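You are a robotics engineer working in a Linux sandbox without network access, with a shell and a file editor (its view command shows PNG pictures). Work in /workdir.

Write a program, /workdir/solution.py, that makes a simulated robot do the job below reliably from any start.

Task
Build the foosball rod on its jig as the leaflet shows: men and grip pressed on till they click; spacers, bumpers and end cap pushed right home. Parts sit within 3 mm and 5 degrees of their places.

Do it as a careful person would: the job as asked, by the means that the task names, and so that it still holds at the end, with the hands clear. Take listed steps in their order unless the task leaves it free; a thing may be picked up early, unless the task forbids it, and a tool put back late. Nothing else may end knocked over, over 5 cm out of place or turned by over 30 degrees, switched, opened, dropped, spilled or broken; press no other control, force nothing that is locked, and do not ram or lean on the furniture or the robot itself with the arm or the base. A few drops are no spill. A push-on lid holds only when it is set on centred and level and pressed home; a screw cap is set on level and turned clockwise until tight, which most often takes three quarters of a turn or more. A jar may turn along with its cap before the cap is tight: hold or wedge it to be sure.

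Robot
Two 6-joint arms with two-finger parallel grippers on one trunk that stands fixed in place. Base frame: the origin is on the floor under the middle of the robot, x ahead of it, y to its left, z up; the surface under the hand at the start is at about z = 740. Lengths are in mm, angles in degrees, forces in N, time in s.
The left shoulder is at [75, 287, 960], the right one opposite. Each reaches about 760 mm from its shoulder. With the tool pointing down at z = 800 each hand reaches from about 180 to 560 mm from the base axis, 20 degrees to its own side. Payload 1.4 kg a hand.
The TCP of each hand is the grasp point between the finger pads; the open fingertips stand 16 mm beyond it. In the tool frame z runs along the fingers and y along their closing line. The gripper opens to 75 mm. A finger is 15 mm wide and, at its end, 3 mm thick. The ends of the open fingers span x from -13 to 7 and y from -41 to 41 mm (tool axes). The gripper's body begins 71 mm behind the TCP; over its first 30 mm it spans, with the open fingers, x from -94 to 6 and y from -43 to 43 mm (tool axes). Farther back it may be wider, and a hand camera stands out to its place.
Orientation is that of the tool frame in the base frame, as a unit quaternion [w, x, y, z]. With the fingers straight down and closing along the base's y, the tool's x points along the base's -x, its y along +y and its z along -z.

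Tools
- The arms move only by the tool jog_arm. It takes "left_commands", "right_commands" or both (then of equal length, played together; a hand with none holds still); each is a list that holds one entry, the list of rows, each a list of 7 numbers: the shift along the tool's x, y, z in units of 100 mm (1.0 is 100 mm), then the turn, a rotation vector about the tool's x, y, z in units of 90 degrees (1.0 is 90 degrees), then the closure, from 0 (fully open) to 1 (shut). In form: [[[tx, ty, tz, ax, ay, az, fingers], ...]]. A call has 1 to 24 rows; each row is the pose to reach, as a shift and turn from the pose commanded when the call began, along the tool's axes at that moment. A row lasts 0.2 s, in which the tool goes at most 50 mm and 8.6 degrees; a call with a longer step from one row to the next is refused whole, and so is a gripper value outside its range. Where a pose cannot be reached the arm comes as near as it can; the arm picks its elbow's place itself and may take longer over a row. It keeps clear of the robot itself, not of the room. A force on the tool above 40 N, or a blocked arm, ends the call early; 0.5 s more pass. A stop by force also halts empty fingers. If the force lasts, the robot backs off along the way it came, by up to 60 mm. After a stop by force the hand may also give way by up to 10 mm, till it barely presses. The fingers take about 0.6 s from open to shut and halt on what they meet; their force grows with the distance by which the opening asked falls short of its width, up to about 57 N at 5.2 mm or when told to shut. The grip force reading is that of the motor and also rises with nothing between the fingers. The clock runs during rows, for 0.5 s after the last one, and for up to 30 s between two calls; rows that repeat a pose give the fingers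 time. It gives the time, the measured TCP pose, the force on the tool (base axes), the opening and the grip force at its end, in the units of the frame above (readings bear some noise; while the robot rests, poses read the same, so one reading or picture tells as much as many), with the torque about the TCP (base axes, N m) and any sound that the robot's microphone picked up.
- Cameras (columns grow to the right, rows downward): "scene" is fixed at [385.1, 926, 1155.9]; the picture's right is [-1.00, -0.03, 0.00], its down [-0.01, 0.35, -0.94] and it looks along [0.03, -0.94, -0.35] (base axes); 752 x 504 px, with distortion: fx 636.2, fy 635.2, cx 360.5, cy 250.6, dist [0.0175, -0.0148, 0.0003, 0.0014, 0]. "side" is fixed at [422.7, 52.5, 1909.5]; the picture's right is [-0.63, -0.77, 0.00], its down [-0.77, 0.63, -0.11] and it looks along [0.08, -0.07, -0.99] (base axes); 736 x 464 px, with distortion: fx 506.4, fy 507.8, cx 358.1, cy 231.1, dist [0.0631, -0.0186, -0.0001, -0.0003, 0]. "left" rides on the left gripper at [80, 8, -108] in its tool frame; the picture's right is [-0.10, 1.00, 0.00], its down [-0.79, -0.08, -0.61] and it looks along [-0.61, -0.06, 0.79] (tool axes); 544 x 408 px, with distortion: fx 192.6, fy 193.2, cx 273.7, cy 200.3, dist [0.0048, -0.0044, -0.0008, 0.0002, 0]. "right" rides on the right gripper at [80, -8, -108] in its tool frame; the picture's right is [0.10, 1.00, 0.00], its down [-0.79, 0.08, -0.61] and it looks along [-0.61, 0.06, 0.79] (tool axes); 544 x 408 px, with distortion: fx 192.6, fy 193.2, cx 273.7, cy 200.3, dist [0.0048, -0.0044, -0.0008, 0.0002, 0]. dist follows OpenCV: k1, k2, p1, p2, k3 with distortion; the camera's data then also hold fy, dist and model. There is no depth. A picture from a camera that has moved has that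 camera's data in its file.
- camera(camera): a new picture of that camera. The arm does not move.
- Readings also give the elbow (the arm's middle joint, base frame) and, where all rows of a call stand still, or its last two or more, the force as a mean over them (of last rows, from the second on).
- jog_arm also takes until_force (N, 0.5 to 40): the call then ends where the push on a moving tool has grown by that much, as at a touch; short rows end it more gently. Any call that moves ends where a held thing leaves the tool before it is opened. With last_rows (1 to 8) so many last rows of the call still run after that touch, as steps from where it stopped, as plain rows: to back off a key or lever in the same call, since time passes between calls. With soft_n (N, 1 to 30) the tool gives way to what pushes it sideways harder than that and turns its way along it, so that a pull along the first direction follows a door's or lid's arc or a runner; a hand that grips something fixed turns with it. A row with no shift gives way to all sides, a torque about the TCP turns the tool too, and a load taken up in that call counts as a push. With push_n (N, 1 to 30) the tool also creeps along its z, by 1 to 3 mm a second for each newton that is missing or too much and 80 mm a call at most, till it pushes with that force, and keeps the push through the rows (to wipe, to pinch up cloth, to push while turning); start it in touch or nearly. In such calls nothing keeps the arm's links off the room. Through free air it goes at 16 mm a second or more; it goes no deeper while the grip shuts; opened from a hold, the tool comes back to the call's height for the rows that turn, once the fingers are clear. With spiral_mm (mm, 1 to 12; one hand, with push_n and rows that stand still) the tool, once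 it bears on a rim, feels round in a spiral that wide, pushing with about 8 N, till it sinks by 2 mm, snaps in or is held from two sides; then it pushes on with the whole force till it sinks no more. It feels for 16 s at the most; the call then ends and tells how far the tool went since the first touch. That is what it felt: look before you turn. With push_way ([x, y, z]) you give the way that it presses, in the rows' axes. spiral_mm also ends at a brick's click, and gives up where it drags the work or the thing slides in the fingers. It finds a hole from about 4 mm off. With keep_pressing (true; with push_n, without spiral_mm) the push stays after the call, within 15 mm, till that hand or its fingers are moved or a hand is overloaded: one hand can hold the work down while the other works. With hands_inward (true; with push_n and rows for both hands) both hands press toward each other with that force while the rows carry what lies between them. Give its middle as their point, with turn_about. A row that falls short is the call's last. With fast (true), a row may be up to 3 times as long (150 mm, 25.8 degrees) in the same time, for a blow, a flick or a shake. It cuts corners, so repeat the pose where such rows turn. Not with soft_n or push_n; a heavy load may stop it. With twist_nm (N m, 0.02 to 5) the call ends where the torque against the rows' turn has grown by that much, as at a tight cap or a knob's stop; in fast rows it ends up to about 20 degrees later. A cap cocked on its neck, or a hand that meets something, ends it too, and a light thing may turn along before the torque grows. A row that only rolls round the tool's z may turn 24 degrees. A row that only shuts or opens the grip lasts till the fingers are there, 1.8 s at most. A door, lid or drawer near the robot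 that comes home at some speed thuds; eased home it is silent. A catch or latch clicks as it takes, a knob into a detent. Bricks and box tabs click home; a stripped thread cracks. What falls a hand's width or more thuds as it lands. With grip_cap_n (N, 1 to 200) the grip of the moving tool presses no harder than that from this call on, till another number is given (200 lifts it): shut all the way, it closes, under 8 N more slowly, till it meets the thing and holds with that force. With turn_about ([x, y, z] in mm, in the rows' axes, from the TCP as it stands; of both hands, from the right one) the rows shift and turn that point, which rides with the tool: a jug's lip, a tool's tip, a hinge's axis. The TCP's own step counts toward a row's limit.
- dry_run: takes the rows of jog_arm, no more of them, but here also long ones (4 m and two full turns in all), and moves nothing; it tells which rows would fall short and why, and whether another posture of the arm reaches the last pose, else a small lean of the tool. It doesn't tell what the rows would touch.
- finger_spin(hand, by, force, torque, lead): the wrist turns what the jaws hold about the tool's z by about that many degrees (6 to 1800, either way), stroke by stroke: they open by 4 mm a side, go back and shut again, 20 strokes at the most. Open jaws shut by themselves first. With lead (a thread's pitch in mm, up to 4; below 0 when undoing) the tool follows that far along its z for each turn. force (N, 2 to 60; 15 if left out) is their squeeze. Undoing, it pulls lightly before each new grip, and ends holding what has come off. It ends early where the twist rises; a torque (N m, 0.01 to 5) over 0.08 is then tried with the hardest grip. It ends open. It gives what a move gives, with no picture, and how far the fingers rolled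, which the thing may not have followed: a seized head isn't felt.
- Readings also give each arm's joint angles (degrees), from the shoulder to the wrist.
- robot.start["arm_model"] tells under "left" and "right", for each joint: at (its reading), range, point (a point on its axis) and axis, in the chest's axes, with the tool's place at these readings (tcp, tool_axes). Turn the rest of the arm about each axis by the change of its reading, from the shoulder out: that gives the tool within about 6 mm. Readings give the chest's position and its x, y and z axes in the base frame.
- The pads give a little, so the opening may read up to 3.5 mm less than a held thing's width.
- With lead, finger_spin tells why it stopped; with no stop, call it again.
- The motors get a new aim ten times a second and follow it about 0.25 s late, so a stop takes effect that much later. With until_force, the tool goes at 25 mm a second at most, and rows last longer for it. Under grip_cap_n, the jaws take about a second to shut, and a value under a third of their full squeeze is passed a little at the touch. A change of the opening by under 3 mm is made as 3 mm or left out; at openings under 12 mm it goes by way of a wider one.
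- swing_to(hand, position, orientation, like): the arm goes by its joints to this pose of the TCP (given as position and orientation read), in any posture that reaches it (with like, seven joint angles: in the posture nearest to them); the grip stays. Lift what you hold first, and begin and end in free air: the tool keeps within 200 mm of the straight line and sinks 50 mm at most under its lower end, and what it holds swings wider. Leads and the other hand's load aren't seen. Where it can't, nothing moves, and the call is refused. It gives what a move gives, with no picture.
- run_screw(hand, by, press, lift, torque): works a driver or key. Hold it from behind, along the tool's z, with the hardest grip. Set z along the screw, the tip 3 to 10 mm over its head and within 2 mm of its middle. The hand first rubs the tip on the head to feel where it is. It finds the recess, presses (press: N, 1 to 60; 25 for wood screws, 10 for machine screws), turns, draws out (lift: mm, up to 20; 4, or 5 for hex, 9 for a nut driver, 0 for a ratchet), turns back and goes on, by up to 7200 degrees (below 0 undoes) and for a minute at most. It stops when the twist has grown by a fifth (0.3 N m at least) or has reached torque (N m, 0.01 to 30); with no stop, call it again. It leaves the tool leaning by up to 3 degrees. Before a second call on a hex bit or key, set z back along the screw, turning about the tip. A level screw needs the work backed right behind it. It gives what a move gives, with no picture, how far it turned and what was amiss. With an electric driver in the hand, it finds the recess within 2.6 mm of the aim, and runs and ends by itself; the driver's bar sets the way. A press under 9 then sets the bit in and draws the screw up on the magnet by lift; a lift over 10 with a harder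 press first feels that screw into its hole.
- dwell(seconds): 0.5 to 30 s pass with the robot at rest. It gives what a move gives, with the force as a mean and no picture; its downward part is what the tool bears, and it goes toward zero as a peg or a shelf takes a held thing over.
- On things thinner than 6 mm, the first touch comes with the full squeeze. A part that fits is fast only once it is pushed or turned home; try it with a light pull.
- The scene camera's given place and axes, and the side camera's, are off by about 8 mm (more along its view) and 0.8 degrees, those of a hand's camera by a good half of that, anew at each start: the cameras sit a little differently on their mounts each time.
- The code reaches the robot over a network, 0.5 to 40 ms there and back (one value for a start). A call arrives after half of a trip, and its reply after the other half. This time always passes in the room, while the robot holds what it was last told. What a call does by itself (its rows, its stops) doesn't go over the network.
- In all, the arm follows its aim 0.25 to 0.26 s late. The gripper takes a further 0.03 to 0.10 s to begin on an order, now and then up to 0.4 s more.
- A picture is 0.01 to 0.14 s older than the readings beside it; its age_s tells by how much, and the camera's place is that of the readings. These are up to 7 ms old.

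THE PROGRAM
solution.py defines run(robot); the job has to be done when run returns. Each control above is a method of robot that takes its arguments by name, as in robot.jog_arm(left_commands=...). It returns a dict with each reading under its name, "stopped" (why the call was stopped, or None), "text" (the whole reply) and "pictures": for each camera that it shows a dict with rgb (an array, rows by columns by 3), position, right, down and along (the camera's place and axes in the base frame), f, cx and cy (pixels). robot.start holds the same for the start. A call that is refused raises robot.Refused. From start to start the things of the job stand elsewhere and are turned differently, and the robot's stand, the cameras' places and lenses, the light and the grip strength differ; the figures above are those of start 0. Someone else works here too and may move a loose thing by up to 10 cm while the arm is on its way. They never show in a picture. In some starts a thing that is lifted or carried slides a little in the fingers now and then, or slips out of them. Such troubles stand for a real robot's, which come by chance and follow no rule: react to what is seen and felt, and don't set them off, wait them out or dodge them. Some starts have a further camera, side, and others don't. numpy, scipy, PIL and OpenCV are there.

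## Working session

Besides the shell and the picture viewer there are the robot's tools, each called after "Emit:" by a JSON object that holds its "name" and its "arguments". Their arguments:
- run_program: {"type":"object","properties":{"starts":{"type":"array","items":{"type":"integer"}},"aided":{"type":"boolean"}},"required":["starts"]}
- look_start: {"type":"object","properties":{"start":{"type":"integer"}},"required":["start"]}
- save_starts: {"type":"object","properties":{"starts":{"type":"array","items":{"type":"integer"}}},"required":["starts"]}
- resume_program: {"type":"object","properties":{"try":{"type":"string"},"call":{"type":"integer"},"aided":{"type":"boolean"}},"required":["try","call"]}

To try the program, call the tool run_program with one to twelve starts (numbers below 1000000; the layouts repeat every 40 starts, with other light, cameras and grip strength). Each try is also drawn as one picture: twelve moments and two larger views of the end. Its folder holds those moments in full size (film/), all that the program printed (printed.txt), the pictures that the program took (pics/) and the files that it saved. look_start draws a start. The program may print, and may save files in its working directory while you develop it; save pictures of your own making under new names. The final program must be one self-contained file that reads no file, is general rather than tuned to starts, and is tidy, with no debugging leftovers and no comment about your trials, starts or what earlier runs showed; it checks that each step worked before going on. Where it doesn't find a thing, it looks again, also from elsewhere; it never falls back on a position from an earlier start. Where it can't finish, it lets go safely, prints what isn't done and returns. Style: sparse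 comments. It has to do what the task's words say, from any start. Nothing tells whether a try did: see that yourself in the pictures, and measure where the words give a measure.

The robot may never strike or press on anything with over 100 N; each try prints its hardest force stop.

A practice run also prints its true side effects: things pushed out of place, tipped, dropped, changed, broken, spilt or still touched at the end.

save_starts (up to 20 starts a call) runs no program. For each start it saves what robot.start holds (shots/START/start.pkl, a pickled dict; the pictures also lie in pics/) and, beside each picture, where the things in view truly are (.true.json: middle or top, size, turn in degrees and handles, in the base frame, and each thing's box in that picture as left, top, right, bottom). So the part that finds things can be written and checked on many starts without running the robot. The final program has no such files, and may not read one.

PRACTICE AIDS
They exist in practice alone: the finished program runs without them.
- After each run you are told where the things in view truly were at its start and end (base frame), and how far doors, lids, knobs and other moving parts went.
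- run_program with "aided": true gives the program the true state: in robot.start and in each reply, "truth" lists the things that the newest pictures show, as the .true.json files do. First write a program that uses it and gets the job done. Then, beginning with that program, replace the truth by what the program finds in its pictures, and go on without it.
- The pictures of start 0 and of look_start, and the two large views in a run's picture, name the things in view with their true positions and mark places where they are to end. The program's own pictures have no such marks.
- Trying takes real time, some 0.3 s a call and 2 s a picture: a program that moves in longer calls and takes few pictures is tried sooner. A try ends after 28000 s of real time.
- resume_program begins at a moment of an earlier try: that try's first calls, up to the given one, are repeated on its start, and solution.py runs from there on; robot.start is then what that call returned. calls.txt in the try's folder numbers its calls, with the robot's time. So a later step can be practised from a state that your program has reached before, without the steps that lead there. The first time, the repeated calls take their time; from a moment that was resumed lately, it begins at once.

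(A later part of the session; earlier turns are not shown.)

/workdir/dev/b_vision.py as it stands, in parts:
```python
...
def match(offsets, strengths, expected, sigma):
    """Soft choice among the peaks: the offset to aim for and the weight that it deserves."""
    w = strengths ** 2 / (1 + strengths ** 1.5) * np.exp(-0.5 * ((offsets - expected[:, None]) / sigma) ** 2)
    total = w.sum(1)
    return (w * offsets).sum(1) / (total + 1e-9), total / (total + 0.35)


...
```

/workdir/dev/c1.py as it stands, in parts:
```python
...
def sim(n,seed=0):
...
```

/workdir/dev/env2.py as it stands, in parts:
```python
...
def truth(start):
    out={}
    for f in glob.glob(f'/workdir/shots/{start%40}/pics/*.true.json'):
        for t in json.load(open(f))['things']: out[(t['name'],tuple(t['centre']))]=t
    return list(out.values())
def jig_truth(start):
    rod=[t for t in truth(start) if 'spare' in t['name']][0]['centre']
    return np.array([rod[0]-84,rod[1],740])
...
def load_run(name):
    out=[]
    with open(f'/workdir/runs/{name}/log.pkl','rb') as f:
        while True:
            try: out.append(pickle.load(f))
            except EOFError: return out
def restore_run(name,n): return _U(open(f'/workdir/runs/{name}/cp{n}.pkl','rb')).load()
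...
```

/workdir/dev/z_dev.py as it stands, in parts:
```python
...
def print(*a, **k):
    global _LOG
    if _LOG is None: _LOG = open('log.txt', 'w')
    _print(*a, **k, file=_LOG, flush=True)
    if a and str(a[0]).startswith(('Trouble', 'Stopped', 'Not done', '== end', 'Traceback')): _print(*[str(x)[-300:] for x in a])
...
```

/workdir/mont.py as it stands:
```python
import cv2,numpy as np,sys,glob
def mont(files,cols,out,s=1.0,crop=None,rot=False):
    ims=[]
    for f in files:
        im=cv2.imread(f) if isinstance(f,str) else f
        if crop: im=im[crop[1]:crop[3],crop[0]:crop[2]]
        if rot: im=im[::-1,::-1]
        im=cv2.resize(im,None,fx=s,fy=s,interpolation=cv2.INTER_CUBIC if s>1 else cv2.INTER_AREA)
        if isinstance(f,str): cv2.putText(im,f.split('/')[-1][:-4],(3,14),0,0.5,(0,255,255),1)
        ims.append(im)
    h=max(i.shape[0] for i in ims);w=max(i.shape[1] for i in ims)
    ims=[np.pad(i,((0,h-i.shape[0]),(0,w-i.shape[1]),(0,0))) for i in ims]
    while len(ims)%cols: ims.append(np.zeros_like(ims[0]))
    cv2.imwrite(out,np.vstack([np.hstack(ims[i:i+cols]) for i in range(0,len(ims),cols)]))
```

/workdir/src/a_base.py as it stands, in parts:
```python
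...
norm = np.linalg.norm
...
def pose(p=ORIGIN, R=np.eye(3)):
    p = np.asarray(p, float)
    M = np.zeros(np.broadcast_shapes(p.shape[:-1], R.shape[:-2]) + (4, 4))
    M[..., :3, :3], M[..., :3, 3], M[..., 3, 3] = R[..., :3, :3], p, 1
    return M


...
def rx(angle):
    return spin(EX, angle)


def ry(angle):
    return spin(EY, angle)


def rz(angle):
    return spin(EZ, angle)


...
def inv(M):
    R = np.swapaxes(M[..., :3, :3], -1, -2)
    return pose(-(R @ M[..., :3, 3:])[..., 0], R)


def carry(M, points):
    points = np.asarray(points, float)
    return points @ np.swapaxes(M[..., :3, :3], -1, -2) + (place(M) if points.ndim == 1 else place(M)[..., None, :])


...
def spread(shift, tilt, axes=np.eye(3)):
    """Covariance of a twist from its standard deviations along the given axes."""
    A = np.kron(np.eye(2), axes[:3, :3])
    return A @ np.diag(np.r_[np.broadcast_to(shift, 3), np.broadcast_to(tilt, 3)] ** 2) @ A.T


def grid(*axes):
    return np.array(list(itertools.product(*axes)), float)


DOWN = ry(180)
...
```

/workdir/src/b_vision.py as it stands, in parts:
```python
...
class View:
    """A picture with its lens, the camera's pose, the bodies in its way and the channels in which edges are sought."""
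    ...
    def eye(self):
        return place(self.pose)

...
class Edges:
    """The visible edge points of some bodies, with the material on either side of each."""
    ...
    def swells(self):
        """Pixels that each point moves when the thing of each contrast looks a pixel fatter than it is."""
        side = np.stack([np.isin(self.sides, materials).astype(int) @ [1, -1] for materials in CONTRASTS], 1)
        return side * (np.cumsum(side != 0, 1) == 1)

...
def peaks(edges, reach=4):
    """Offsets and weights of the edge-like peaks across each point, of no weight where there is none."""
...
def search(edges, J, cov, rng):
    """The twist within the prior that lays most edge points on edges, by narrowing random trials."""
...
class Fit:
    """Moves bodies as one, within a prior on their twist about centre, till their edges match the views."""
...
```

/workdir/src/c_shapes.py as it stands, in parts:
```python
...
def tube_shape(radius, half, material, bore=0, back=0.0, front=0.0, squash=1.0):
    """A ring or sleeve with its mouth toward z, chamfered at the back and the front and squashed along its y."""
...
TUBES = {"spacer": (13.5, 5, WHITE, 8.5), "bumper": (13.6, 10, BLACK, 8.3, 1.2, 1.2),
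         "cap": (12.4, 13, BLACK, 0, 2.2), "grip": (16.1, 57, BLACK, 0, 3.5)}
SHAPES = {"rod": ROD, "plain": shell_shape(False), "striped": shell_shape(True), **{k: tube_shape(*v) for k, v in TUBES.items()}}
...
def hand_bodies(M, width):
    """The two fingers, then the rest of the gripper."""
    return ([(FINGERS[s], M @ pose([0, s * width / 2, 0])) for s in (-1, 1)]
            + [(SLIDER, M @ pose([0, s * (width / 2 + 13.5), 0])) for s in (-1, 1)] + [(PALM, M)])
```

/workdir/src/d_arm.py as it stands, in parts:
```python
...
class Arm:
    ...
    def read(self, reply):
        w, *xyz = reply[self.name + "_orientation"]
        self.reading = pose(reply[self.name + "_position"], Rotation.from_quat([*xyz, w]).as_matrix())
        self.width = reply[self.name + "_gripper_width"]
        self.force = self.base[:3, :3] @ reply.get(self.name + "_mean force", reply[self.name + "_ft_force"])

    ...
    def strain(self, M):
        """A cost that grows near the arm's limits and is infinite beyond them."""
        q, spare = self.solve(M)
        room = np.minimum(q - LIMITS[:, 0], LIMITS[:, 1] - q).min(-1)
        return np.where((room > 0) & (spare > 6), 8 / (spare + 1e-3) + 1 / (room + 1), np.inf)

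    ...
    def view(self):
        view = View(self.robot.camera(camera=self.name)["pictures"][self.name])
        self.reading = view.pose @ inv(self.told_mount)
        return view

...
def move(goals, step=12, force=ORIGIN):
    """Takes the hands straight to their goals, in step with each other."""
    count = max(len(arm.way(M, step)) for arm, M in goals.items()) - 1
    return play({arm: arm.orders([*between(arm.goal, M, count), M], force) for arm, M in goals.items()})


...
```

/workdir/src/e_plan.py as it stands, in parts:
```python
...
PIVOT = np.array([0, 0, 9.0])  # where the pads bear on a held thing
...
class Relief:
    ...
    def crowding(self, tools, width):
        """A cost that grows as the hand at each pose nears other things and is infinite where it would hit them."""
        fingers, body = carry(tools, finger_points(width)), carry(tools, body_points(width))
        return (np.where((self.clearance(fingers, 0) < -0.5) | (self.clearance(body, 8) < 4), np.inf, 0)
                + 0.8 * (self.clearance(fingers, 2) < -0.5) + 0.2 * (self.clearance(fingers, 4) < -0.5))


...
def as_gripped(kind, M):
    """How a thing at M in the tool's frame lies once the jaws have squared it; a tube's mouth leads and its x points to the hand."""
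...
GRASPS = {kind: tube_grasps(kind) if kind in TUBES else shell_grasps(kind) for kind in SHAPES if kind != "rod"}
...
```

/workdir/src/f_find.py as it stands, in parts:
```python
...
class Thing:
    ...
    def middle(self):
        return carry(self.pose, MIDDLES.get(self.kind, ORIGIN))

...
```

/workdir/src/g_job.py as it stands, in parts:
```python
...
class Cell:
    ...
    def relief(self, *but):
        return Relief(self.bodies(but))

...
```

```bash
cd /workdir; cat > dev/m1.py <<'E'
exec(open('/workdir/dev/env2.py').read())
import re
def lead_test(view,arm,kind,M0,width):
    view.pose, view.hand = arm.mount, hand_bodies(np.eye(4), width)
    shape = tube_shape(*TUBES[kind], squash=min(1, width / 2 / SHAPES[kind].radius))
    out=[]
    for M in (M0, M0@rx(180)):
        f=Fit([view],[(shape,M)],PIVOT,spread((3,0.5,4),(1,10,1))*0.25,most=500)
        M=f.move@M
        f=Fit([view],[(shape,M)],PIVOT,spread((1,0.3,1),(1,2,1)),most=500,seek=False)
        M=f.move@M
        e=Edges(view,[(shape,M)],spacing=0.8,most=2000)
        z=(carry(inv(M0),e.points))[:,2]; near=z>z.max()-5
        off,w=peaks([e]); sw=e.swells()@f.swell
        ww=(w*np.exp(-0.5*((off-sw[:,None])/0.5)**2)).sum(1); ww=ww/(ww+0.35)
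        out+= [f.score,ww[near].mean()]
    return np.array(out)
for name in sorted(os.listdir('runs')):
    if not name.startswith(('026','023')): continue
    L=open(f'runs/{name}/log.txt').read().split('\n')
    log=None
    for i,l in enumerate(L):
        m=re.match(r'(cap|grip) at .* (left|right) grasp (\d+)',l)
        if not m: continue
        cp=[int(x.split()[2]) for x in L[:i] if x.startswith('== checkpoint')][-1]
        pics=[int(re.search(r'pic (\d+)',x).group(1)) for x in L[i:i+30] if 'in hand' in x and 'pic' in x][:3]
        log=log or load_run(name); job=restore_run(name,cp); arm=[a for a in job.arms if a.name==m.group(2)][0]
        kind=m.group(1); M0=as_gripped(kind,inv(GRASPS[kind].tools[int(m.group(3))]))
        res=[]
        for k in pics:
            v=View(log[k][2]['pictures'][arm.name]); j=k
            while log[j][0]=='camera': j-=1
            r=lead_test(v,arm,kind,M0,log[j][2][arm.name+'_gripper_width']); res.append(f'{r[0]-r[2]:+.2f}/{r[1]-r[3]:+.2f}')
        print(name,kind,m.group(3),pics[:1],*res,flush=True)
E
python3 dev/m1.py
```

```text
023_start10 cap 109 [926] +0.10/+0.15 +0.01/-0.03 +0.05/+0.10
023_start10 grip 202 [960] +0.03/+0.07 +0.02/+0.05 +0.04/+0.07
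023_start11 cap 109 [787] +0.03/+0.13 +0.06/+0.20 +0.04/+0.17
023_start11 grip 202 [822] +0.02/+0.05 +0.00/+0.01 +0.05/+0.08
023_start11 grip 194 [938] -0.03/-0.08 -0.00/+0.00 +0.00/+0.02
023_start14 cap 109 [1082] +0.04/+0.10 +0.05/+0.16 +0.04/+0.14
023_start14 grip 203 [1116] +0.03/+0.09 +0.02/+0.08 +0.03/+0.09
023_start15 cap 109 [628] +0.05/+0.11 +0.05/+0.10 +0.05/+0.11
023_start15 grip 202 [660] +0.06/+0.15 +0.03/+0.09 +0.05/+0.15
023_start15 grip 194 [779] +0.01/+0.02 +0.03/+0.13 +0.04/+0.11
023_start16 cap 109 [713] +0.03/+0.09 +0.04/+0.10 +0.03/+0.10
023_start16 grip 202 [744] +0.04/+0.05 +0.02/-0.02 +0.03/+0.05
023_start2 cap 13 [648] +0.11/+0.10 +0.14/+0.12 +0.07/+0.10
023_start2 grip 10 [748] +0.06/+0.22 +0.04/+0.15 +0.00/+0.15
023_start3 cap 109 [656] +0.07/+0.11 +0.08/+0.15 +0.07/+0.15
023_start3 grip 10 [687] +0.04/+0.21 +0.05/+0.22 +0.05/+0.26
023_start3 grip 2 [844] +0.06/+0.24 +0.07/+0.25 +0.07/+0.27
023_start4 cap 13 [613] +0.06/+0.14 +0.10/+0.13 +0.11/+0.14
023_start4 grip 202 [645] +0.05/+0.08 +0.04/+0.08 +0.05/+0.12
023_start9 cap 13 [688] +0.10/+0.16 +0.12/+0.15 +0.11/+0.09
023_start9 grip 106 [723] +0.07/+0.33 +0.07/+0.33 +0.06/+0.26
026_start1 cap 109 [580] +0.06/+0.12 +0.06/+0.11 +0.00/+0.04
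026_start1 grip 203 [609] +0.03/+0.05 +0.02/+0.04 +0.02/+0.03
026_start16 cap 109 [622] +0.05/+0.12 +0.05/+0.12 +0.04/+0.04
026_start16 grip 202 [653] +0.03/+0.08 +0.11/+0.51 -0.02/+0.03
026_start31 cap 13 [661] +0.12/+0.14 +0.10/+0.10 +0.12/+0.08
026_start31 grip 202 [692] +0.04/+0.06 +0.06/+0.11 +0.04/+0.15
026_start32 cap 13 [618] +0.10/+0.16 +0.08/+0.10 +0.06/+0.13
026_start32 grip 107 [651] +0.04/+0.21 +0.04/+0.16 +0.03/+0.11
026_start34 cap 13 [551] +0.10/+0.12 +0.09/+0.12 +0.07/+0.11
026_start34 grip 202 [593] +0.03/+0.09 +0.02/+0.06 +0.02/+0.05
026_start35 cap 109 [571] +0.05/+0.17 +0.05/+0.18 +0.03/-0.00
026_start35 grip 202 [607] +0.03/+0.08 +0.03/+0.08 +0.04/+0.07
026_start37 cap 109 [614] +0.04/+0.13 +0.04/+0.15 +0.04/+0.01
026_start37 grip 206 [645] -0.06/-0.18 -0.05/-0.23 -0.05/-0.21
026_start37 grip 194 [845] -0.08/-0.22 -0.04/-0.20 -0.05/-0.20
026_start6 cap 109 [615] +0.05/+0.13 +0.07/+0.15 +0.09/-0.02
026_start6 grip 10 [652] +0.06/+0.15 +0.02/+0.07 +0.03/+0.07
026_start7 cap 109 [669] +0.07/+0.12 +0.06/+0.09 +0.06/+0.06
026_start7 grip 10 [704] +0.05/+0.23 +0.05/+0.15 +0.02/+0.14
```

```bash
cd /workdir; grep -n -E "Trouble|HEARD|STOP|^plain at|restage|left at|down \[|gone|missing|stage at" runs/026_start18/log.txt | cut -c1-170 | head -70
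```

```text
107:missing ['plain']
121:   gone bumper [-183. -387.   19.] 0.29
136:missing []
137:plain at [-158.  249.] -47 left grasp 7 -> 4
161:    down [ 0.6 -0.2  0.  -0.1  0.1 -0.1] [-0.8  0.3  0.5]
164:    left at [ 0.2 -0.3 -0.1 -0.3 -0.1 -0.3]
166:plain at [-134.   89.] -1 right grasp 7 -> 0
186:    down [-0.1  0.4 -0.3 -0.2  0.7 -0.2] [-2.9 -0.5  3. ]
189:    left at [ 0.1  0.2 -0.2  0.2 -0.1 -0.4]
191:restage plain at [-124.  533.   14.] left grasp 31 cost 1.7
202:    stage at [-150.  160.   14.] [ 0.  0. 45.] 1.2273257859208682
209:plain at [-151.  158.] 45 right grasp 8 -> 1
237:    down [ 1.  -2.1  0.6  0.3  0.4 -0.2] [-0.9  0.5  1.9]
240:    left at [ 1.  -2.8  3.8 -1.6 -2.2 -0.8]
241:Trouble with the plain shells: a plain shell isn't down in its nest.
255:   gone plain [92. 33. 20.] 0.29
256:   gone bumper [-182. -388.   20.] 0.33
269:missing ['plain']
288:missing []
289:plain at [   1. -123.] -1 right grasp 6 -> 1
313:    down [-0.1 -0.3  0.3 -0.1  1.   0.2] [-2.5  0.3  2.2]
316:    left at [ 0.  -0.4 -0.4 -0.1  0.4  0.1]
318:restage plain at [ 37. 335.  14.] left grasp 75 cost 3.7
329:    stage at [-150.  200.   18.] [ 0.  0. 75.] 3.397140130328183
336:plain at [-152.  199.] 74 right grasp 8 -> 2
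356:    down [ 1.8 -1.9  0.3 -1.1  0.7 -0.2] [0.4 0.  1.8]
359:    left at [ 3.4  0.3  3.2  0.3 -1.9 -0.3]
360:Trouble with the plain shells: a plain shell isn't down in its nest.
374:missing []
375:plain at [3. 0.] -0 right grasp 10 -> 2
399:    down [ 0.6  0.8  5.8 -0.5  1.   0.1] [-5.2 -1.7  4.5]
406:    down [ 0.8  0.8  3.  -0.1  4.1  0.1] [-6.8 -2.4  5.5]
421:    down [ 8.6  1.6 10.7  0.5 -4.2 -1. ] [-1.5 -0.1  5.5]
436:    down [-0.6  0.3  8.   0.1 -2.6 -0.5] [-9.4 -1.9  9.8]
437:Trouble with the plain shells: the plain shell doesn't go home.
439:    stage at [-132.66 -240.     21.48] [ 0. 12.  0.] 3.0254367308398917
458:missing []
459:plain at [-135. -239.] 0 right grasp 9 -> 2
483:    down [ 0.2  0.2  1.  -1.3  1.2  0.3] [-4.1 -0.7  4.1]
486:    left at [ 0.  -0.  -0.2 -0.1  0.3 -0.5]
488:Trouble with the plain shells: the plain shell lies where it can't be taken.
502:   gone bumper [-182. -388.   20.] 0.31
516:missing []
517:Trouble with the plain shells: the plain shell lies where it can't be taken.
537:missing []
538:Trouble with the plain shells: the plain shell lies where it can't be taken.
552:missing ['plain']
566:missing []
567:Trouble with the plain shells: the plain shell lies where it can't be taken.
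587:missing []
588:Trouble with the plain shells: the plain shell lies where it can't be taken.
602:   gone bumper [-182. -388.   20.] 0.31
616:missing []
617:Trouble with the plain shells: the plain shell lies where it can't be taken.
631:   gone bumper [-182. -388.   20.] 0.35
648:missing []
649:Trouble with the plain shells: the plain shell lies where it can't be taken.
```

```bash
cd /workdir; ls runs/026_start18; grep -n -E "Trouble|HEARD|STOP|restage|gone|missing|stage at|jig" runs/026_start33/log.txt | cut -c1-170 | head -30
```

```text
calls.txt
cp116.pkl
cp150.pkl
cp212.pkl
cp231.pkl
cp25.pkl
cp252.pkl
cp333.pkl
cp384.pkl
cp409.pkl
cp427.pkl
cp457.pkl
cp475.pkl
cp499.pkl
cp529.pkl
cp75.pkl
cp98.pkl
film
film.png
log.pkl
log.txt
pics
printed.txt
solution.py
1:jig [689. -83. 740.]
106:missing []
203:restage plain at [-161.  323.   15.] left grasp 30 cost 1.7
214:    stage at [-150.  300.   14.] [0. 0. 0.] 1.0353355252536836
246:restage plain at [-31. 453.  13.] left grasp 37 cost 4.8
257:    stage at [-150.  180.   14.] [ 0.  0. 75.] 3.68939555374895
297:Trouble with the rod: the striped shell lies where it can't be taken.
312:missing []
313:Trouble with the rod: the striped shell lies where it can't be taken.
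328:missing []
329:Trouble with the rod: the striped shell lies where it can't be taken.
344:missing []
345:Trouble with the rod: the striped shell lies where it can't be taken.
360:missing []
361:Trouble with the rod: the striped shell lies where it can't be taken.
376:missing []
377:Trouble with the rod: the striped shell lies where it can't be taken.
392:missing []
393:Trouble with the rod: the striped shell lies where it can't be taken.
```

```bash
cd /workdir; python3 - <<'E'
from PIL import Image
a=Image.open('runs/026_start18/film.png'); print(a.size)
E
sed -n 100,137p runs/026_start18/log.txt | cut -c1-150; sed -n 209,241p runs/026_start18/log.txt | cut -c1-150; sed -n 375,437p runs/026_start18/log.txt | cut -c1-150
```

```text
(1280, 1000)
      end [ 0.  1. -0.] 0.00 0.1
      end [-0. -1.  0.] 0.11 0.7
   tube [-120.75  394.95   28.2 ] cap [-121.  395.   27.] [-0.01 -1.    0.01] area 572 fit 0.70 110
   tube [-145.02  399.45   16.9 ] bumper [-145.  399.   18.] [-0.   -1.    0.01] area 508 fit 0.73 240
      end [ 1.  -0.   0.2] 0.00 0.1
      end [-1.   0.  -0.2] -0.01 0.2
   tube [-145.02  399.45   16.9 ] cap [-145.  399.   19.] [0.99 0.   0.14] area 490 fit 0.54 106
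missing ['plain']
== checkpoint 25 t=51.5 cpu=18
    travel [-0.6  0.6 -0.2  0.2  0.1  0. ]
    [pic 33]    look left 0.58 900 [ 0.3  0.1  0.2 -0.   0.  -0. ] sd [0.36 0.55 0.39]
    travel [ 1.3 -0.2  0.1  0.3 -0.2  0. ]
    [pic 35]    look left 0.61 900 [-0.2 -0.3 -0.1 -0.  -0.  -0.1] sd [0.41 0.38 0.53]
    travel [ 0.5 -0.1 -0.8 -0.3  0.1  0.1]
    [pic 37]    look left 0.64 900 [-0.1 -0.  -0.7  0.1 -0.   0. ] sd [0.44 0.37 0.67]
    travel [-1.2  0.2 -1.  -0.   0.2 -0. ]
    [pic 39]    look right 0.60 900 [ 0.4 -0.5  0.2 -0.1 -0.1 -0. ] sd [0.37 0.51 0.37]
    travel [ 0.  -0.1 -1.4  0.   0.1 -0.3]
    [pic 41]    look right 0.57 900 [ 0.1  0.2 -0.7  0.   0.  -0. ] sd [0.37 0.41 0.58]
    travel [ 0.1 -0.1  1.  -0.1  0.1 -0. ]
    [pic 43]    look right 0.57 900 [-0.7  0.1 -0.3 -0.  -0.   0. ] sd [0.42 0.42 0.75]
   gone bumper [-183. -387.   19.] 0.29
   shell [100.  20.   7.] 270 0.27 0.31
   shell [100.  20.   7.] 270 0.22 0.16 0.26 -0.21 0.07 -0.11 -0.11 -0.29
   shell [77.5 17.5 19. ] 270 0.28 0.31 0.26 0.25 0.33 0.27 0.16 0.28
   tube [-188. -388.   26.] bumper [-182. -388.   20.] [ 0.14 -0.61  0.78] area 580 fit 0.51 256
    travel [ 1.7  0.5  2.8  0.1 -0.4 -0.3]
    [pic 45]    look right 0.57 705 [ 0.2 -0.4  0.   0.  -0.1  0. ] sd [0.21 0.25 0.58]
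    travel [ 0.2 -0.2 -1.7  0.2  0.1  0.2]
    [pic 47]    look right 0.52 900 [-0.  -0.7 -0.  -0.1 -0.  -0.1] sd [0.26 0.26 0.51]
    travel [ 1.  -0.7  1.1 -0.3 -0.1  0.3]
    [pic 49]    look right 0.56 549 [-0.3 -0.4  0.9  0.1  0.1 -0.2] sd [0.19 0.29 0.47]
   shell [100.   22.5   7. ] 270 0.41 0.47
   shell [100.   22.5   7. ] 270 0.20 0.31 0.20 -0.07 -0.08 -0.18 -0.13 -0.06
   shell [77.5 15.  19. ] 270 0.35 0.36 0.28 0.30 0.29 0.22 0.18 0.07
   tube [-176. -392.   12.] bumper [-182. -388.   20.] [ 0.14 -0.6   0.78] area 819 fit 0.32 228
missing []
plain at [-158.  249.] -47 left grasp 7 -> 4
plain at [-151.  158.] 45 right grasp 8 -> 1
    travel [-1.3 -0.  -0.9  0.1  0.   0.3]
    [pic 120]    look right 0.54 900 [-0.7  1.1 -0.1  0.  -0.1  0. ] sd [0.35 0.28 0.25]
    refind 0.75 194 [-0.3 -0.2 -0.   0.   0.1 -0. ]
    [pic 122]    look right 0.56 894 [ 0.4 -0.4  0.2  0.  -0.  -0.1] sd [0.29 0.25 0.16]
    refind 0.66 189 [-0.8 -0.8 -0.  -0.1  0.2  0.1]
    settle 2 [[0.3, -1.5, 1.0]]
    settle 1 [[-0.4, -1.1, -0.7]]
    gripped 29.1 0 [ 1.2  1.8  1.2 -0.2 -0.4 -0.1]
    [pic 130]    in hand 0 0.47 217 [-0.3  0.2 -0.5 -0.4  0.3  0.2] 0.47 0.47 0.31 0.47 0.47
    look right 0.51 900 [-0.5  0.7  0.5  0.  -0.1  0. ] sd [0.31 0.25 0.18]
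    travel [-0.4 -2.  -0.2 -0.  -0.  -0.3]
    [pic 132]    in hand 0 0.61 219 [-0.9  0.1 -0.4 -0.5 -0.6  0.5] 0.61 0.59 0.58 0.61 0.58
    look right 0.46 900 [ 0.1 -0.2 -0.1 -0.1  0.2 -0.1] sd [0.09 0.11 0.08]
    settle 2 [[0.5, 0.2, 1.5]]
    [pic 136]    in hand 2 0.67 235 [ 2.8  0.   1.3 -0.2  3.7  0.2] 0.56 0.56 0.67
    look right 0.44 900 [-0.1  1.1  0.2  0.  -0.   0.1] sd [0.09 0.11 0.08]
    over [-0.9 -1.7 -6.2 -0.5  4.5 -0.4]
    settle 1 [[0.4, -0.3, 1.0]]
    [pic 139]    in hand 0 0.65 235 [-0.   0.2  0.2 -0.3  0.1  0.2] 0.65 0.65 0.64
    look right 0.45 900 [ 0.4 -0.9 -0.1  0.  -0.  -0. ] sd [0.09 0.11 0.08]
    over [ 0.   1.5 -1.6  0.1  0.2 -0.1]
    settle 4 [[0.1, -0.1, -0.6]]
    [pic 144]    in hand 0 0.62 234 [ 0.7  0.5  0.5 -0.3  0.3 -0.3] 0.62 0.63 0.63
    look right 0.43 900 [-0.2 -1.2  0.   0.   0.  -0.1] sd [0.09 0.11 0.08]
    over [ 0.3  1.1 -0.8 -0.4  0.4  0.1]
    [pic 146]    in hand 0 0.68 234 [-0.2  0.1 -0.1 -0.1 -0.1 -0. ] 0.68 0.65 0.65
    look right 0.47 900 [-0.1  0.1 -0.7 -0.   0.  -0. ] sd [0.08 0.1  0.08]
    down [ 1.  -2.1  0.6  0.3  0.4 -0.2] [-0.9  0.5  1.9]
    [pic 150]    look right 0.50 900 [ 0.2  1.9  0.4 -0.1  0.1  0.1] sd [0.12 0.13 0.07]
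    refind 0.61 214 [ 1.3 -2.7  3.2 -1.6 -2.2 -0.8]
    left at [ 1.  -2.8  3.8 -1.6 -2.2 -0.8]
Trouble with the plain shells: a plain shell isn't down in its nest.
plain at [3. 0.] -0 right grasp 10 -> 2
    travel [-1.   2.1  1.2  0.  -0.2  0.2]
    [pic 273]    look right 0.48 900 [-0.7  1.  -0.4  0.   0.1  0. ] sd [0.12 0.13 0.07]
    refind 0.70 169 [ 0.3  0.  -0.1 -0.2 -0.5 -0. ]
    [pic 275]    look right 0.49 900 [ 0.5 -1.5 -0.1  0.  -0.2 -0.1] sd [0.09 0.1  0.07]
    refind 0.79 204 [ 2.5  0.1 -0.4  0.1  0.9 -0.1]
    settle 2 [[0.6, -0.2, -2.4]]
    settle 0 [[1.1, 0.2, -0.7]]
    gripped 29.1 0 [-1.  -0.2  0.7  0.5 -0.8  1.2]
    [pic 282]    in hand 0 0.75 349 [-0.7  0.2 -2.3  0.5 -1.5  0. ] 0.75 0.75 0.75 0.75 0.75
    look right 0.48 900 [-0.4  1.4  0.5  0.   0.   0.1] sd [0.09 0.09 0.07]
    travel [ 0.3  0.3 -0.6  0.  -0.1  0. ]
    [pic 284]    in hand 0 0.74 348 [-0.8  0.2 -2.1  0.5 -1.4 -0.1] 0.74 0.74 0.74 0.74 0.74
    look right 0.49 900 [ 0.2 -0.9 -0.1 -0.   0.  -0. ] sd [0.09 0.11 0.07]
    settle 2 [[0.6, -0.1, 0.3]]
    [pic 288]    in hand 1 0.50 108 [-1.8 -0.1 -2.5 -0.1 -2.4  0.2] 0.19 0.50 0.47
    look right 0.50 900 [ 0.4 -1.1 -0.4  0.  -0.  -0.1] sd [0.08 0.1  0.07]
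    over [-1.7  0.9  2.7  0.3 -2.2  0.3]
    settle 0 [[-0.3, -0.3, -0.1]]
    [pic 290]    in hand 0 0.51 105 [-0.8 -0.1 -1.  -0.2 -1.   0.3] 0.51 0.51 0.51
    look right 0.48 900 [-0.  -0.1  0.  -0.  -0.1 -0.1] sd [0.08 0.1  0.07]
    over [ 0.8 -0.1  1.   0.7 -1.1  0.5]
    [pic 292]    in hand 0 0.49 106 [-0.3 -0.  -0.3 -0.3 -0.3  0.4] 0.49 0.49 0.49
    look right 0.47 900 [ 0.1 -0.4 -0.8  0.   0.   0. ] sd [0.08 0.1  0.07]
    down [ 0.6  0.8  5.8 -0.5  1.   0.1] [-5.2 -1.7  4.5]
    settle 0 [[-0.0, -0.5, -0.8]]
    [pic 294]    in hand 0 0.55 103 [-1.6 -0.  -1.5 -0.2 -1.8  0.2] 0.55 0.55 0.55
    look right 0.49 900 [ 0.2 -0.7  1.1  0.  -0.1 -0.1] sd [0.08 0.1  0.07]
    over [ 0.1  0.9  1.  -0.2 -1.3  0.3]
    [pic 296]    in hand 2 0.68 350 [ 2.1  0.   1.  -0.3  1.7  0.4] 0.57 0.54 0.68
    look right 0.51 900 [ 0.3 -0.2 -1.3  0.   0.1 -0. ] sd [0.09 0.1  0.07]
    down [ 0.8  0.8  3.  -0.1  4.1  0.1] [-6.8 -2.4  5.5]
    settle 3 [[-0.5, 0.4, -0.2]]
    [pic 301]    in hand 2 0.53 103 [-3.1 -0.1 -2.2  0.1 -2.8 -0.1] 0.27 0.27 0.53
    look right 0.49 900 [-0.1 -0.5  0.9 -0.  -0.1 -0.1] sd [0.08 0.1  0.07]
    over [ 1.  -0.5  2.5 -0.2 -2.5  0.4]
    settle 4 [[-2.2, -0.7, -2.3]]
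    [pic 307]    in hand 0 0.52 103 [-1.3 -0.1 -1.2  0.1 -1.6 -0. ] 0.52 0.52 0.50
    look right 0.48 900 [-0.9  1.6 -0.4 -0.   0.   0.1] sd [0.08 0.1  0.07]
    over [ 3.1 -1.5  4.5  0.6 -3.  -0.3]
    settle 4 [[-2.8, -1.0, -4.2]]
    [pic 313]    in hand 0 0.54 104 [-1.3  0.1 -1.1 -0.  -1.6 -0. ] 0.54 0.53 0.50
    look right 0.48 900 [-0.6  1.5 -0.1  0.1 -0.   0.2] sd [0.08 0.09 0.07]
    over [ 3.7 -0.6  4.3  1.  -3.4 -0.5]
    [pic 315]    in hand 0 0.64 103 [-1.2 -0.  -1.2  0.1 -1.6 -0.2] 0.64 0.64 0.64
    look right 0.46 900 [-0.8  0.5 -1.5  0.   0.2  0.2] sd [0.07 0.09 0.08]
    down [ 8.6  1.6 10.7  0.5 -4.2 -1. ] [-1.5 -0.1  5.5]
    settle 4 [[-2.4, -2.0, -4.4]]
    [pic 321]    in hand 0 0.60 103 [-0.7 -0.  -0.6 -0.1 -1.1  0.1] 0.60 0.60 0.59
    look right 0.48 900 [ 0.5 -0.8  0.6 -0.  -0.  -0. ] sd [0.09 0.1  0.07]
    over [ 2.3  2.9  3.1  2.2 -3.2 -0.5]
    settle 4 [[-2.3, -1.3, -2.9]]
    [pic 326]    in hand 0 0.61 103 [-1.  -0.  -0.9  0.  -1.4 -0. ] 0.61 0.61 0.61
    look right 0.48 900 [ 0.5 -1.6  0.1 -0.   0.  -0.2] sd [0.09 0.1  0.07]
    over [ 2.   2.7  3.4  2.2 -3.9 -0.5]
    settle 4 [[-1.3, -0.8, -1.6]]
    [pic 331]    in hand 0 0.61 103 [-1.2 -0.1 -1.2  0.1 -1.6 -0.1] 0.61 0.61 0.61
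    look right 0.49 900 [ 0.1 -0.9 -0.2 -0.1 -0.  -0.1] sd [0.08 0.09 0.07]
    over [ 1.1  0.9  2.3  1.9 -3.4 -0.6]
    [pic 333]    in hand 0 0.61 103 [-1.3 -0.1 -1.2  0.1 -1.7 -0.1] 0.61 0.61 0.61
    look right 0.48 900 [-0.2 -0.1 -1.2  0.1  0.1  0. ] sd [0.08 0.1  0.08]
    down [-0.6  0.3  8.   0.1 -2.6 -0.5] [-9.4 -1.9  9.8]
Trouble with the plain shells: the plain shell doesn't go home.
```

View /workdir/runs/026_start18/film.png

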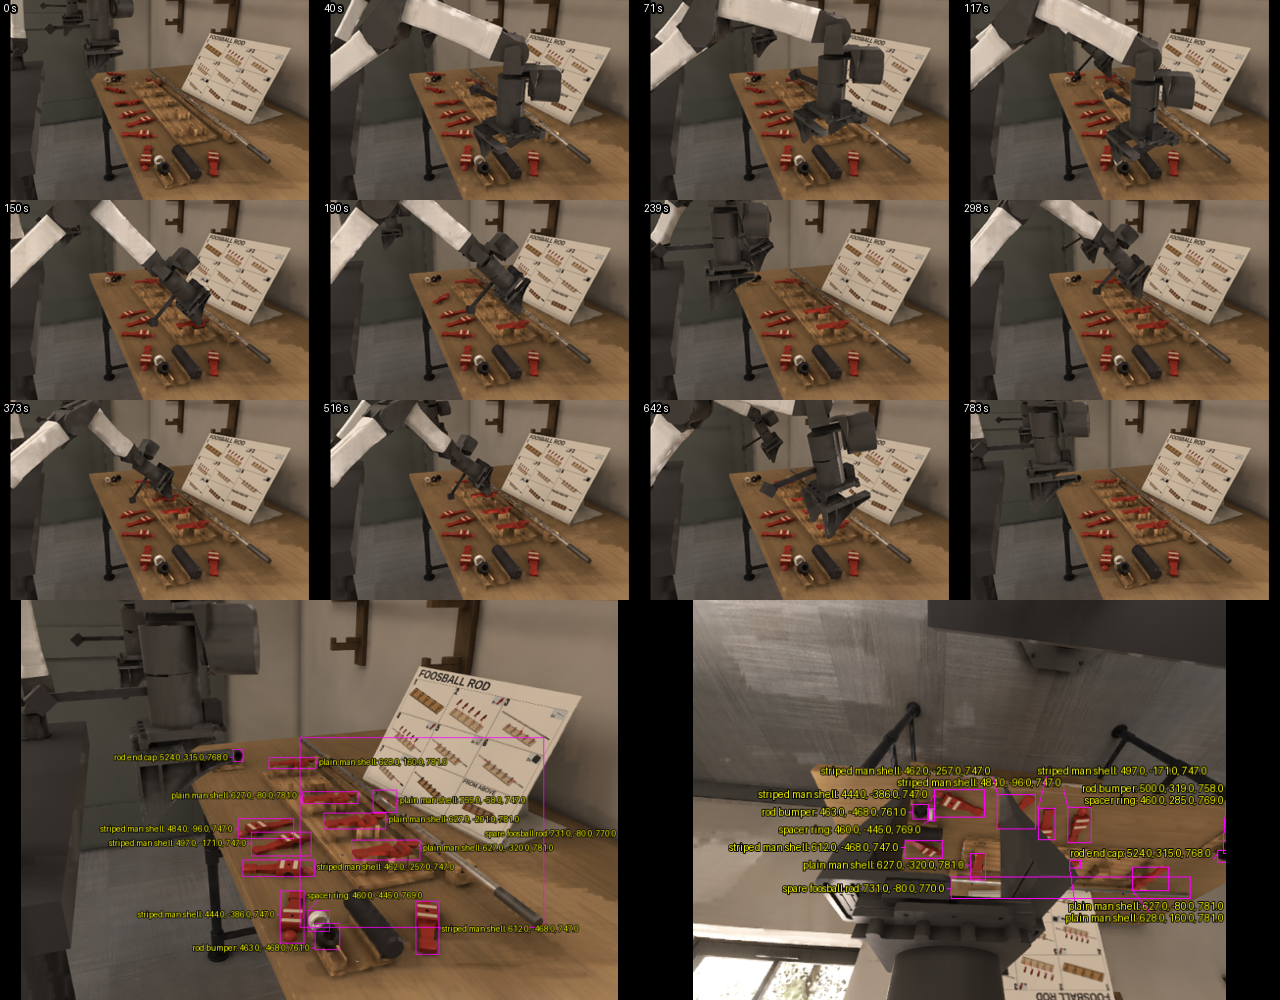

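```bash
cd /workdir; cat dev/c1.py; python3 - <<'E'
exec(open('/workdir/dev/env2.py').read())
for n in range(40):
    T=truth(n); J=jig_truth(n)
    sh=[(t['name'][:5],(np.array(t['centre'])-J).round().astype(int).tolist(),t.get('turn',t.get('yaw'))) for t in T if 'shell' in t['name']]
    print(n,J[:2],len(sh),[s for s in sh if s[1][0]>-100])
E
```

```text
# offline planner test with true poses
exec(open('/workdir/dev/env2.py').read())
V='-v' in sys.argv; _p=print
def print(*a,**k):
    if V: _p(*a,**k)
class R0:
    class Refused(Exception): pass
    def __init__(s,n): s.start=shot(n)
class Sim(Job):
    log=None
    def pick(self,arm,thing,grasp,opening):
        self.log.append(f"{thing.kind[:2]}{arm.name[0]}"); arm.held=thing; arm.in_hand=arm.taken=as_gripped(thing.kind,inv(grasp)); arm.goal=thing.pose@grasp
        self.worst=min(self.worst,arm.solve(arm.goal)[1])
    def take(self,arm,thing,grasp,opening): self.pick(arm,thing,grasp,opening)
    def put_down(self,arm,spot):
        t=arm.held; t.pose=spot if t.kind in TUBES else laid_flat(t.kind,spot); arm.held=None; self.log[-1]+='~' if t.kind in TUBES or spot[2,2]>0.99 else '^'
    def seat_shell(self,arm,seat):
        self.worst=min(self.worst,arm.solve(seat@inv(arm.in_hand))[1])
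        arm.held.pose,arm.held.fitted,arm.held=seat,True,None
    def fit_rod(self):
        try: Job.fit_rod(self)
        except StopIteration: self.rod.fitted,self.rod.pose=True,ROD_SEAT
    def travel(self,*a): raise StopIteration
    def thread(self,arm):
        roll,cost=self.threading(arm,arm.held.kind,arm.in_hand,ROD_END+arm.held.shape.half+25); self.log[-1]+=f'{cost:.0f}'; return roll
    def drive(self,arm,end,firmly):
        t=arm.held; t.pose=on_rod(arm.s,end,0); t.fitted=firmly; arm.held=None; raise StopIteration
def sim(n,seed=0):
    job=Sim(R0(n)); J=jig_truth(n); job.log=[]; job.worst=999; rng=np.random.default_rng(seed*100+n)
    for a in job.arms:
        a.base=inv(pose(J)); 
        if seed: a.errors[6:18]=rng.standard_normal(12)*ARM_ERRORS[6:18]*0.8
        a.stay()
    for u in truth(n):
        c=np.array(u['centre'])-J; w=u['name']
        if 'shell' in w:
            k=w.split()[0]; job.things.append(Thing(k,pose(c,rz(u['yaw']+90))@pose(-MIDDLES[k])))
        for k in ('spacer','bumper','cap'):
            if k in w:
                s=np.sign(c[1]); inc=norm(c-np.array(CRADLES[k])*[1,s,1])<4
                a=-s*EY if inc else np.array([0,sin(u['tilt']),cos(u['tilt'])]) if 0<u['tilt']%180<60 else np.array([-sin(u['tilt'])*sin(u['yaw']),sin(u['tilt'])*cos(u['yaw']),cos(u['tilt'])]) if u['tilt'] in (90,180,0) else np.array([0,1.,0])
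                job.things.append(Thing(k,along(c,a)))
    job.things.append(Thing('grip',along(np.array(CRADLES['grip'])*[1,-1,1],EY)))
    return job
def play_out(job,until=None):
    for _ in range(45):
        if not job.undone() or job.undone()[0][0]==until: return 'ok'
        try: job.undone()[0][1]()
        except StopIteration: pass
        except Trouble as t: return f'FAIL {job.undone()[0][0]}: {t}'
    return 'LOOP '+job.undone()[0][0]
if sys.argv[0].endswith('c1.py'):
    args=[a for a in sys.argv[1:] if a[0]!='-']
    for n in map(int,args[1:]):
        t0=time.time(); job=sim(n,int(args[0])); r=play_out(job)
        _p(n,int(jig_truth(n)[0]),r,f'{time.time()-t0:.0f}s spare {job.worst:.0f} n={len(job.log)} stage={sum("~" in l for l in job.log)}+{sum("^" in l for l in job.log)}',' '.join(l for l in job.log if V or l[:2] not in ('pl','st')),flush=True)
0 [595. -30.] 10 [('plain', [-4, 407, 7], -125.0), ('strip', [-26, -362, 7], 74.0)]
1 [545. 120.] 10 [('plain', [-14, 422, 7], 100.0), ('strip', [-23, -399, 7], 132.0)]
2 [595. -80.] 10 [('plain', [-17, 453, 7], 141.0), ('strip', [8, -455, 7], 29.0)]
3 [645. -30.] 10 [('plain', [-31, 360, 7], 129.0), ('plain', [-37, 518, 7], -64.0), ('strip', [6, -440, 7], -21.0)]
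4 [495. -80.] 10 [('plain', [-2, 393, 7], -156.0)]
5 [595.  20.] 10 [('plain', [-3, 388, 7], -40.0), ('strip', [-30, -458, 7], 23.0), ('strip', [-20, -342, 7], 100.0)]
6 [645. -30.] 10 [('plain', [-22, 509, 7], -144.0), ('plain', [-3, 333, 7], 81.0), ('strip', [-44, -397, 7], 148.0)]
7 [645. -30.] 10 [('plain', [-12, 334, 7], 106.0), ('plain', [-37, 491, 7], 153.0), ('strip', [19, -416, 7], 176.0)]
8 [545. 120.] 10 [('plain', [9, 438, 7], 167.0), ('strip', [-9, -391, 7], 129.0)]
9 [645. -80.] 10 [('plain', [-8, 414, 7], -11.0), ('strip', [22, -345, 7], 81.0)]
10 [645.  70.] 10 [('plain', [-85, 341, 7], -111.0), ('strip', [-16, -404, 7], 35.0)]
11 [545.  20.] 10 [('plain', [-50, 323, 7], 112.0), ('plain', [-28, 428, 7], 97.0), ('strip', [6, -369, 7], 139.0)]
12 [545. -80.] 10 [('plain', [-21, 389, 7], -150.0), ('strip', [-23, -415, 7], -72.0)]
13 [595. -30.] 10 [('strip', [7, -347, 7], -142.0)]
14 [545. 120.] 10 [('plain', [-22, 367, 7], 4.0), ('strip', [24, -346, 7], 111.0)]
15 [595. -30.] 10 [('plain', [-27, 470, 7], 125.0), ('plain', [-21, 325, 7], -103.0), ('strip', [20, -393, 7], -180.0)]
16 [595.  20.] 10 [('plain', [-53, 348, 7], -63.0)]
17 [645. -80.] 10 [('plain', [-33, 392, 7], -23.0), ('strip', [-20, -359, 7], 53.0)]
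18 [645. -80.] 10 [('plain', [46, 319, 8], 21.0), ('plain', [110, 22, 7], 180.0), ('strip', [-33, -388, 7], -31.0)]
19 [645. -30.] 10 [('plain', [-95, 485, 7], 5.0), ('strip', [-14, -378, 7], -152.0)]
20 [595.  70.] 10 [('plain', [-55, 423, 7], -174.0), ('strip', [-18, -470, 7], -12.0), ('strip', [18, -336, 7], -27.0)]
21 [595. -30.] 10 [('plain', [-68, 413, 7], -123.0), ('strip', [-13, -375, 7], 155.0)]
22 [595. 120.] 10 [('plain', [-18, 377, 7], 99.0), ('strip', [12, -386, 7], 38.0)]
23 [495.  20.] 10 [('plain', [-5, 377, 7], -108.0), ('strip', [30, -379, 7], -166.0), ('strip', [-45, -434, 7], 12.0)]
24 [545.  20.] 10 [('strip', [10, -399, 7], 43.0)]
25 [495.  20.] 10 [('plain', [-14, 429, 7], 70.0), ('strip', [17, -340, 7], 103.0)]
26 [495.  70.] 10 [('plain', [-49, 371, 7], -60.0), ('strip', [2, -370, 7], -174.0)]
27 [545.  20.] 10 [('plain', [-47, 422, 7], 137.0), ('plain', [-9, 332, 7], -95.0)]
28 [495. -80.] 10 [('plain', [0, 329, 7], -77.0), ('plain', [-41, 483, 7], 45.0), ('strip', [-13, -439, 7], 3.0)]
29 [645. 120.] 10 [('plain', [-34, 472, 7], -53.0), ('plain', [-43, 343, 7], 100.0), ('strip', [-8, -416, 7], 141.0)]
30 [545.  70.] 10 [('plain', [-59, 409, 7], 2.0), ('strip', [28, -366, 7], -13.0)]
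31 [545. -80.] 10 [('plain', [-9, 342, 7], 101.0), ('strip', [-15, -365, 7], -118.0)]
32 [645. -80.] 10 [('plain', [34, 463, 7], 9.0), ('strip', [-27, -354, 7], -113.0), ('strip', [-30, -482, 7], 13.0)]
33 [695. -80.] 10 [('plain', [-16, 443, 7], 56.0), ('strip', [7, -403, 7], -10.0)]
34 [545. -30.] 10 [('plain', [-1, 362, 7], -165.0), ('strip', [31, -369, 7], 1.0)]
35 [595.  20.] 10 [('plain', [0, 387, 7], -8.0), ('plain', [-44, 515, 7], -50.0)]
36 [595. -80.] 10 [('plain', [-35, 379, 7], 14.0), ('strip', [-12, -382, 7], 64.0)]
37 [595.  20.] 10 [('plain', [-13, 385, 7], -61.0), ('strip', [-12, -357, 7], 62.0)]
38 [595. -30.] 10 [('plain', [22, 416, 7], 17.0), ('strip', [29, -345, 7], 95.0)]
39 [545.  70.] 10 [('plain', [5, 393, 7], -162.0)]
```

```bash
cd /workdir; sed -n 95,154p src/a_base.py; cat > dev/r1.py <<'E'
exec(open('/workdir/dev/c1.py').read())
for n,p in ((18,(110,22,14)),(18,(110,-40,14)),(18,(110,-150,14)),(33,(7,-403,14)),(33,(30,-403,3)),(33,(50,-403,3))):
    job=sim(n)
    lean,yaw,roll=grid(np.arange(0,85,3),np.arange(-90,91,10),np.arange(0,360,30)).T
    tools=pose(np.tile(p,(len(lean),1)),rz(yaw)@ry(-lean)@DOWN@rz(roll))@pose([-0.4,0,-16])
    for a in job.arms:
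        st=a.strain(tools); ok=np.isfinite(st)
        near=[t for t in job.things if norm(t.middle[:2]-p[:2])<100]
        c1=st+job.relief(*near).crowding(tools,0); c2=st+job.relief(job.rod,*near).crowding(tools,0)
        _p(n,p,a.name,ok.sum(),lean[ok].min() if ok.any() else None,np.isfinite(c1).sum(),np.isfinite(c2).sum(), [(lean[k],yaw[k],roll[k],c2[k].round(1)) for k in np.argsort(c2)[:4] if np.isfinite(c2[k])])
E
python3 dev/r1.py
```

```text
def angle(x, y):
    return np.degrees(np.arctan2(y, x))


def wrap(a):
    return (a + 180) % 360 - 180


def cos(a):
    return np.cos(np.radians(a))


def sin(a):
    return np.sin(np.radians(a))


def spread(shift, tilt, axes=np.eye(3)):
    """Covariance of a twist from its standard deviations along the given axes."""
    A = np.kron(np.eye(2), axes[:3, :3])
    return A @ np.diag(np.r_[np.broadcast_to(shift, 3), np.broadcast_to(tilt, 3)] ** 2) @ A.T


def grid(*axes):
    return np.array(list(itertools.product(*axes)), float)


DOWN = ry(180)

# ---------------------------------------------------------------- arm kinematics

LIMITS = np.array([[-140, 140], [-80, 112], [20, 170], [-86, 86], [6, 174], [-116, 116]])


def links(q, s):
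    """Frames of the six joints and of the tool, in the base frame; s is 1 for the left arm, -1 for the right."""
    q = np.moveaxis(q, -1, 0)
    steps = (pose([60, 300 * s, 960], rz(-s * q[0])), pose([20, 0, 0], ry(q[1])), pose([0, 0, 264], ry(q[2] - 90)),
             pose([245, 0, 60], ry(q[3])), pose([74, 0, 0], rz(s * (q[4] - 90))), pose([35.3, 0, 0], rx(-s * q[5])),
             pose([131, 0, -44], ry(90)))
    return list(itertools.accumulate(steps, np.matmul))


def joint_axes(frames, s):
    return np.stack([F[..., :3, :3] @ a for F, a in zip(frames, (-s * EZ, EY, EY, EY, s * EZ, -s * EX))], -2)


def joints(M, s):
    """Joint angles, elbow up, for a tool pose, and the mm of reach to spare."""
    wx, wy, wz = np.moveaxis(carry(M, [-44, 0, -166.3]) - [60, 300 * s, 960], -1, 0)
    yaw = angle(wx, wy)
    R = rz(-yaw) @ M
    pitch, swing = angle(R[..., 0, 2], -R[..., 2, 2]), np.degrees(np.arcsin(np.clip(R[..., 1, 2], -1, 1)))
    x, z = np.hypot(wx, wy) - 20 - 74 * cos(pitch), wz + 74 * sin(pitch)
    d, fore = np.hypot(x, z), np.hypot(245, 60)
    bend = np.degrees(np.arccos(np.clip((d * d - 264 ** 2 - fore ** 2) / (2 * 264 * fore), -1, 1)))
    shoulder = angle(z, x) - angle(264 + fore * cos(bend), fore * sin(bend))
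    elbow = bend + angle(245, 60)
    R = rz(-swing) @ ry(-pitch) @ R
    return np.stack([-s * yaw, shoulder, elbow, wrap(pitch - shoulder - elbow + 90), 90 + s * swing,
                     -s * angle(R[..., 1, 1], R[..., 2, 1])], -1), 264 + fore - d
18 (110, 22, 14) left 0 None 0 0 []
18 (110, 22, 14) right 317 54.0 0 0 []
18 (110, -40, 14) left 0 None 0 0 []
18 (110, -40, 14) right 507 45.0 0 7 [(np.float64(57.0), np.float64(-10.0), np.float64(60.0), np.float64(0.4)), (np.float64(51.0), np.float64(10.0), np.float64(90.0), np.float64(0.5)), (np.float64(54.0), np.float64(-10.0), np.float64(60.0), np.float64(0.7)), (np.float64(48.0), np.float64(10.0), np.float64(90.0), np.float64(0.9))]
18 (110, -150, 14) left 0 None 0 0 []
18 (110, -150, 14) right 724 39.0 0 25 [(np.float64(57.0), np.float64(-10.0), np.float64(60.0), np.float64(0.2)), (np.float64(54.0), np.float64(-10.0), np.float64(60.0), np.float64(0.3)), (np.float64(51.0), np.float64(10.0), np.float64(90.0), np.float64(0.3)), (np.float64(51.0), np.float64(-10.0), np.float64(60.0), np.float64(0.3))]
33 (7, -403, 14) left 0 None 0 0 []
33 (7, -403, 14) right 1063 30.0 121 121 [(np.float64(51.0), np.float64(-10.0), np.float64(270.0), np.float64(0.2)), (np.float64(51.0), np.float64(-30.0), np.float64(60.0), np.float64(0.2)), (np.float64(51.0), np.float64(-20.0), np.float64(270.0), np.float64(0.2)), (np.float64(51.0), np.float64(-20.0), np.float64(60.0), np.float64(0.2))]
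33 (30, -403, 3) left 0 None 0 0 []
33 (30, -403, 3) right 797 36.0 40 40 [(np.float64(54.0), np.float64(-10.0), np.float64(270.0), np.float64(0.2)), (np.float64(54.0), np.float64(0.0), np.float64(270.0), np.float64(0.2)), (np.float64(51.0), np.float64(-10.0), np.float64(270.0), np.float64(0.2)), (np.float64(51.0), np.float64(0.0), np.float64(270.0), np.float64(0.2))]
33 (50, -403, 3) left 0 None 0 0 []
33 (50, -403, 3) right 593 42.0 34 34 [(np.float64(60.0), np.float64(0.0), np.float64(270.0), np.float64(0.2)), (np.float64(60.0), np.float64(-10.0), np.float64(270.0), np.float64(0.2)), (np.float64(57.0), np.float64(0.0), np.float64(270.0), np.float64(0.2)), (np.float64(57.0), np.float64(-10.0), np.float64(270.0), np.float64(0.2))]
```

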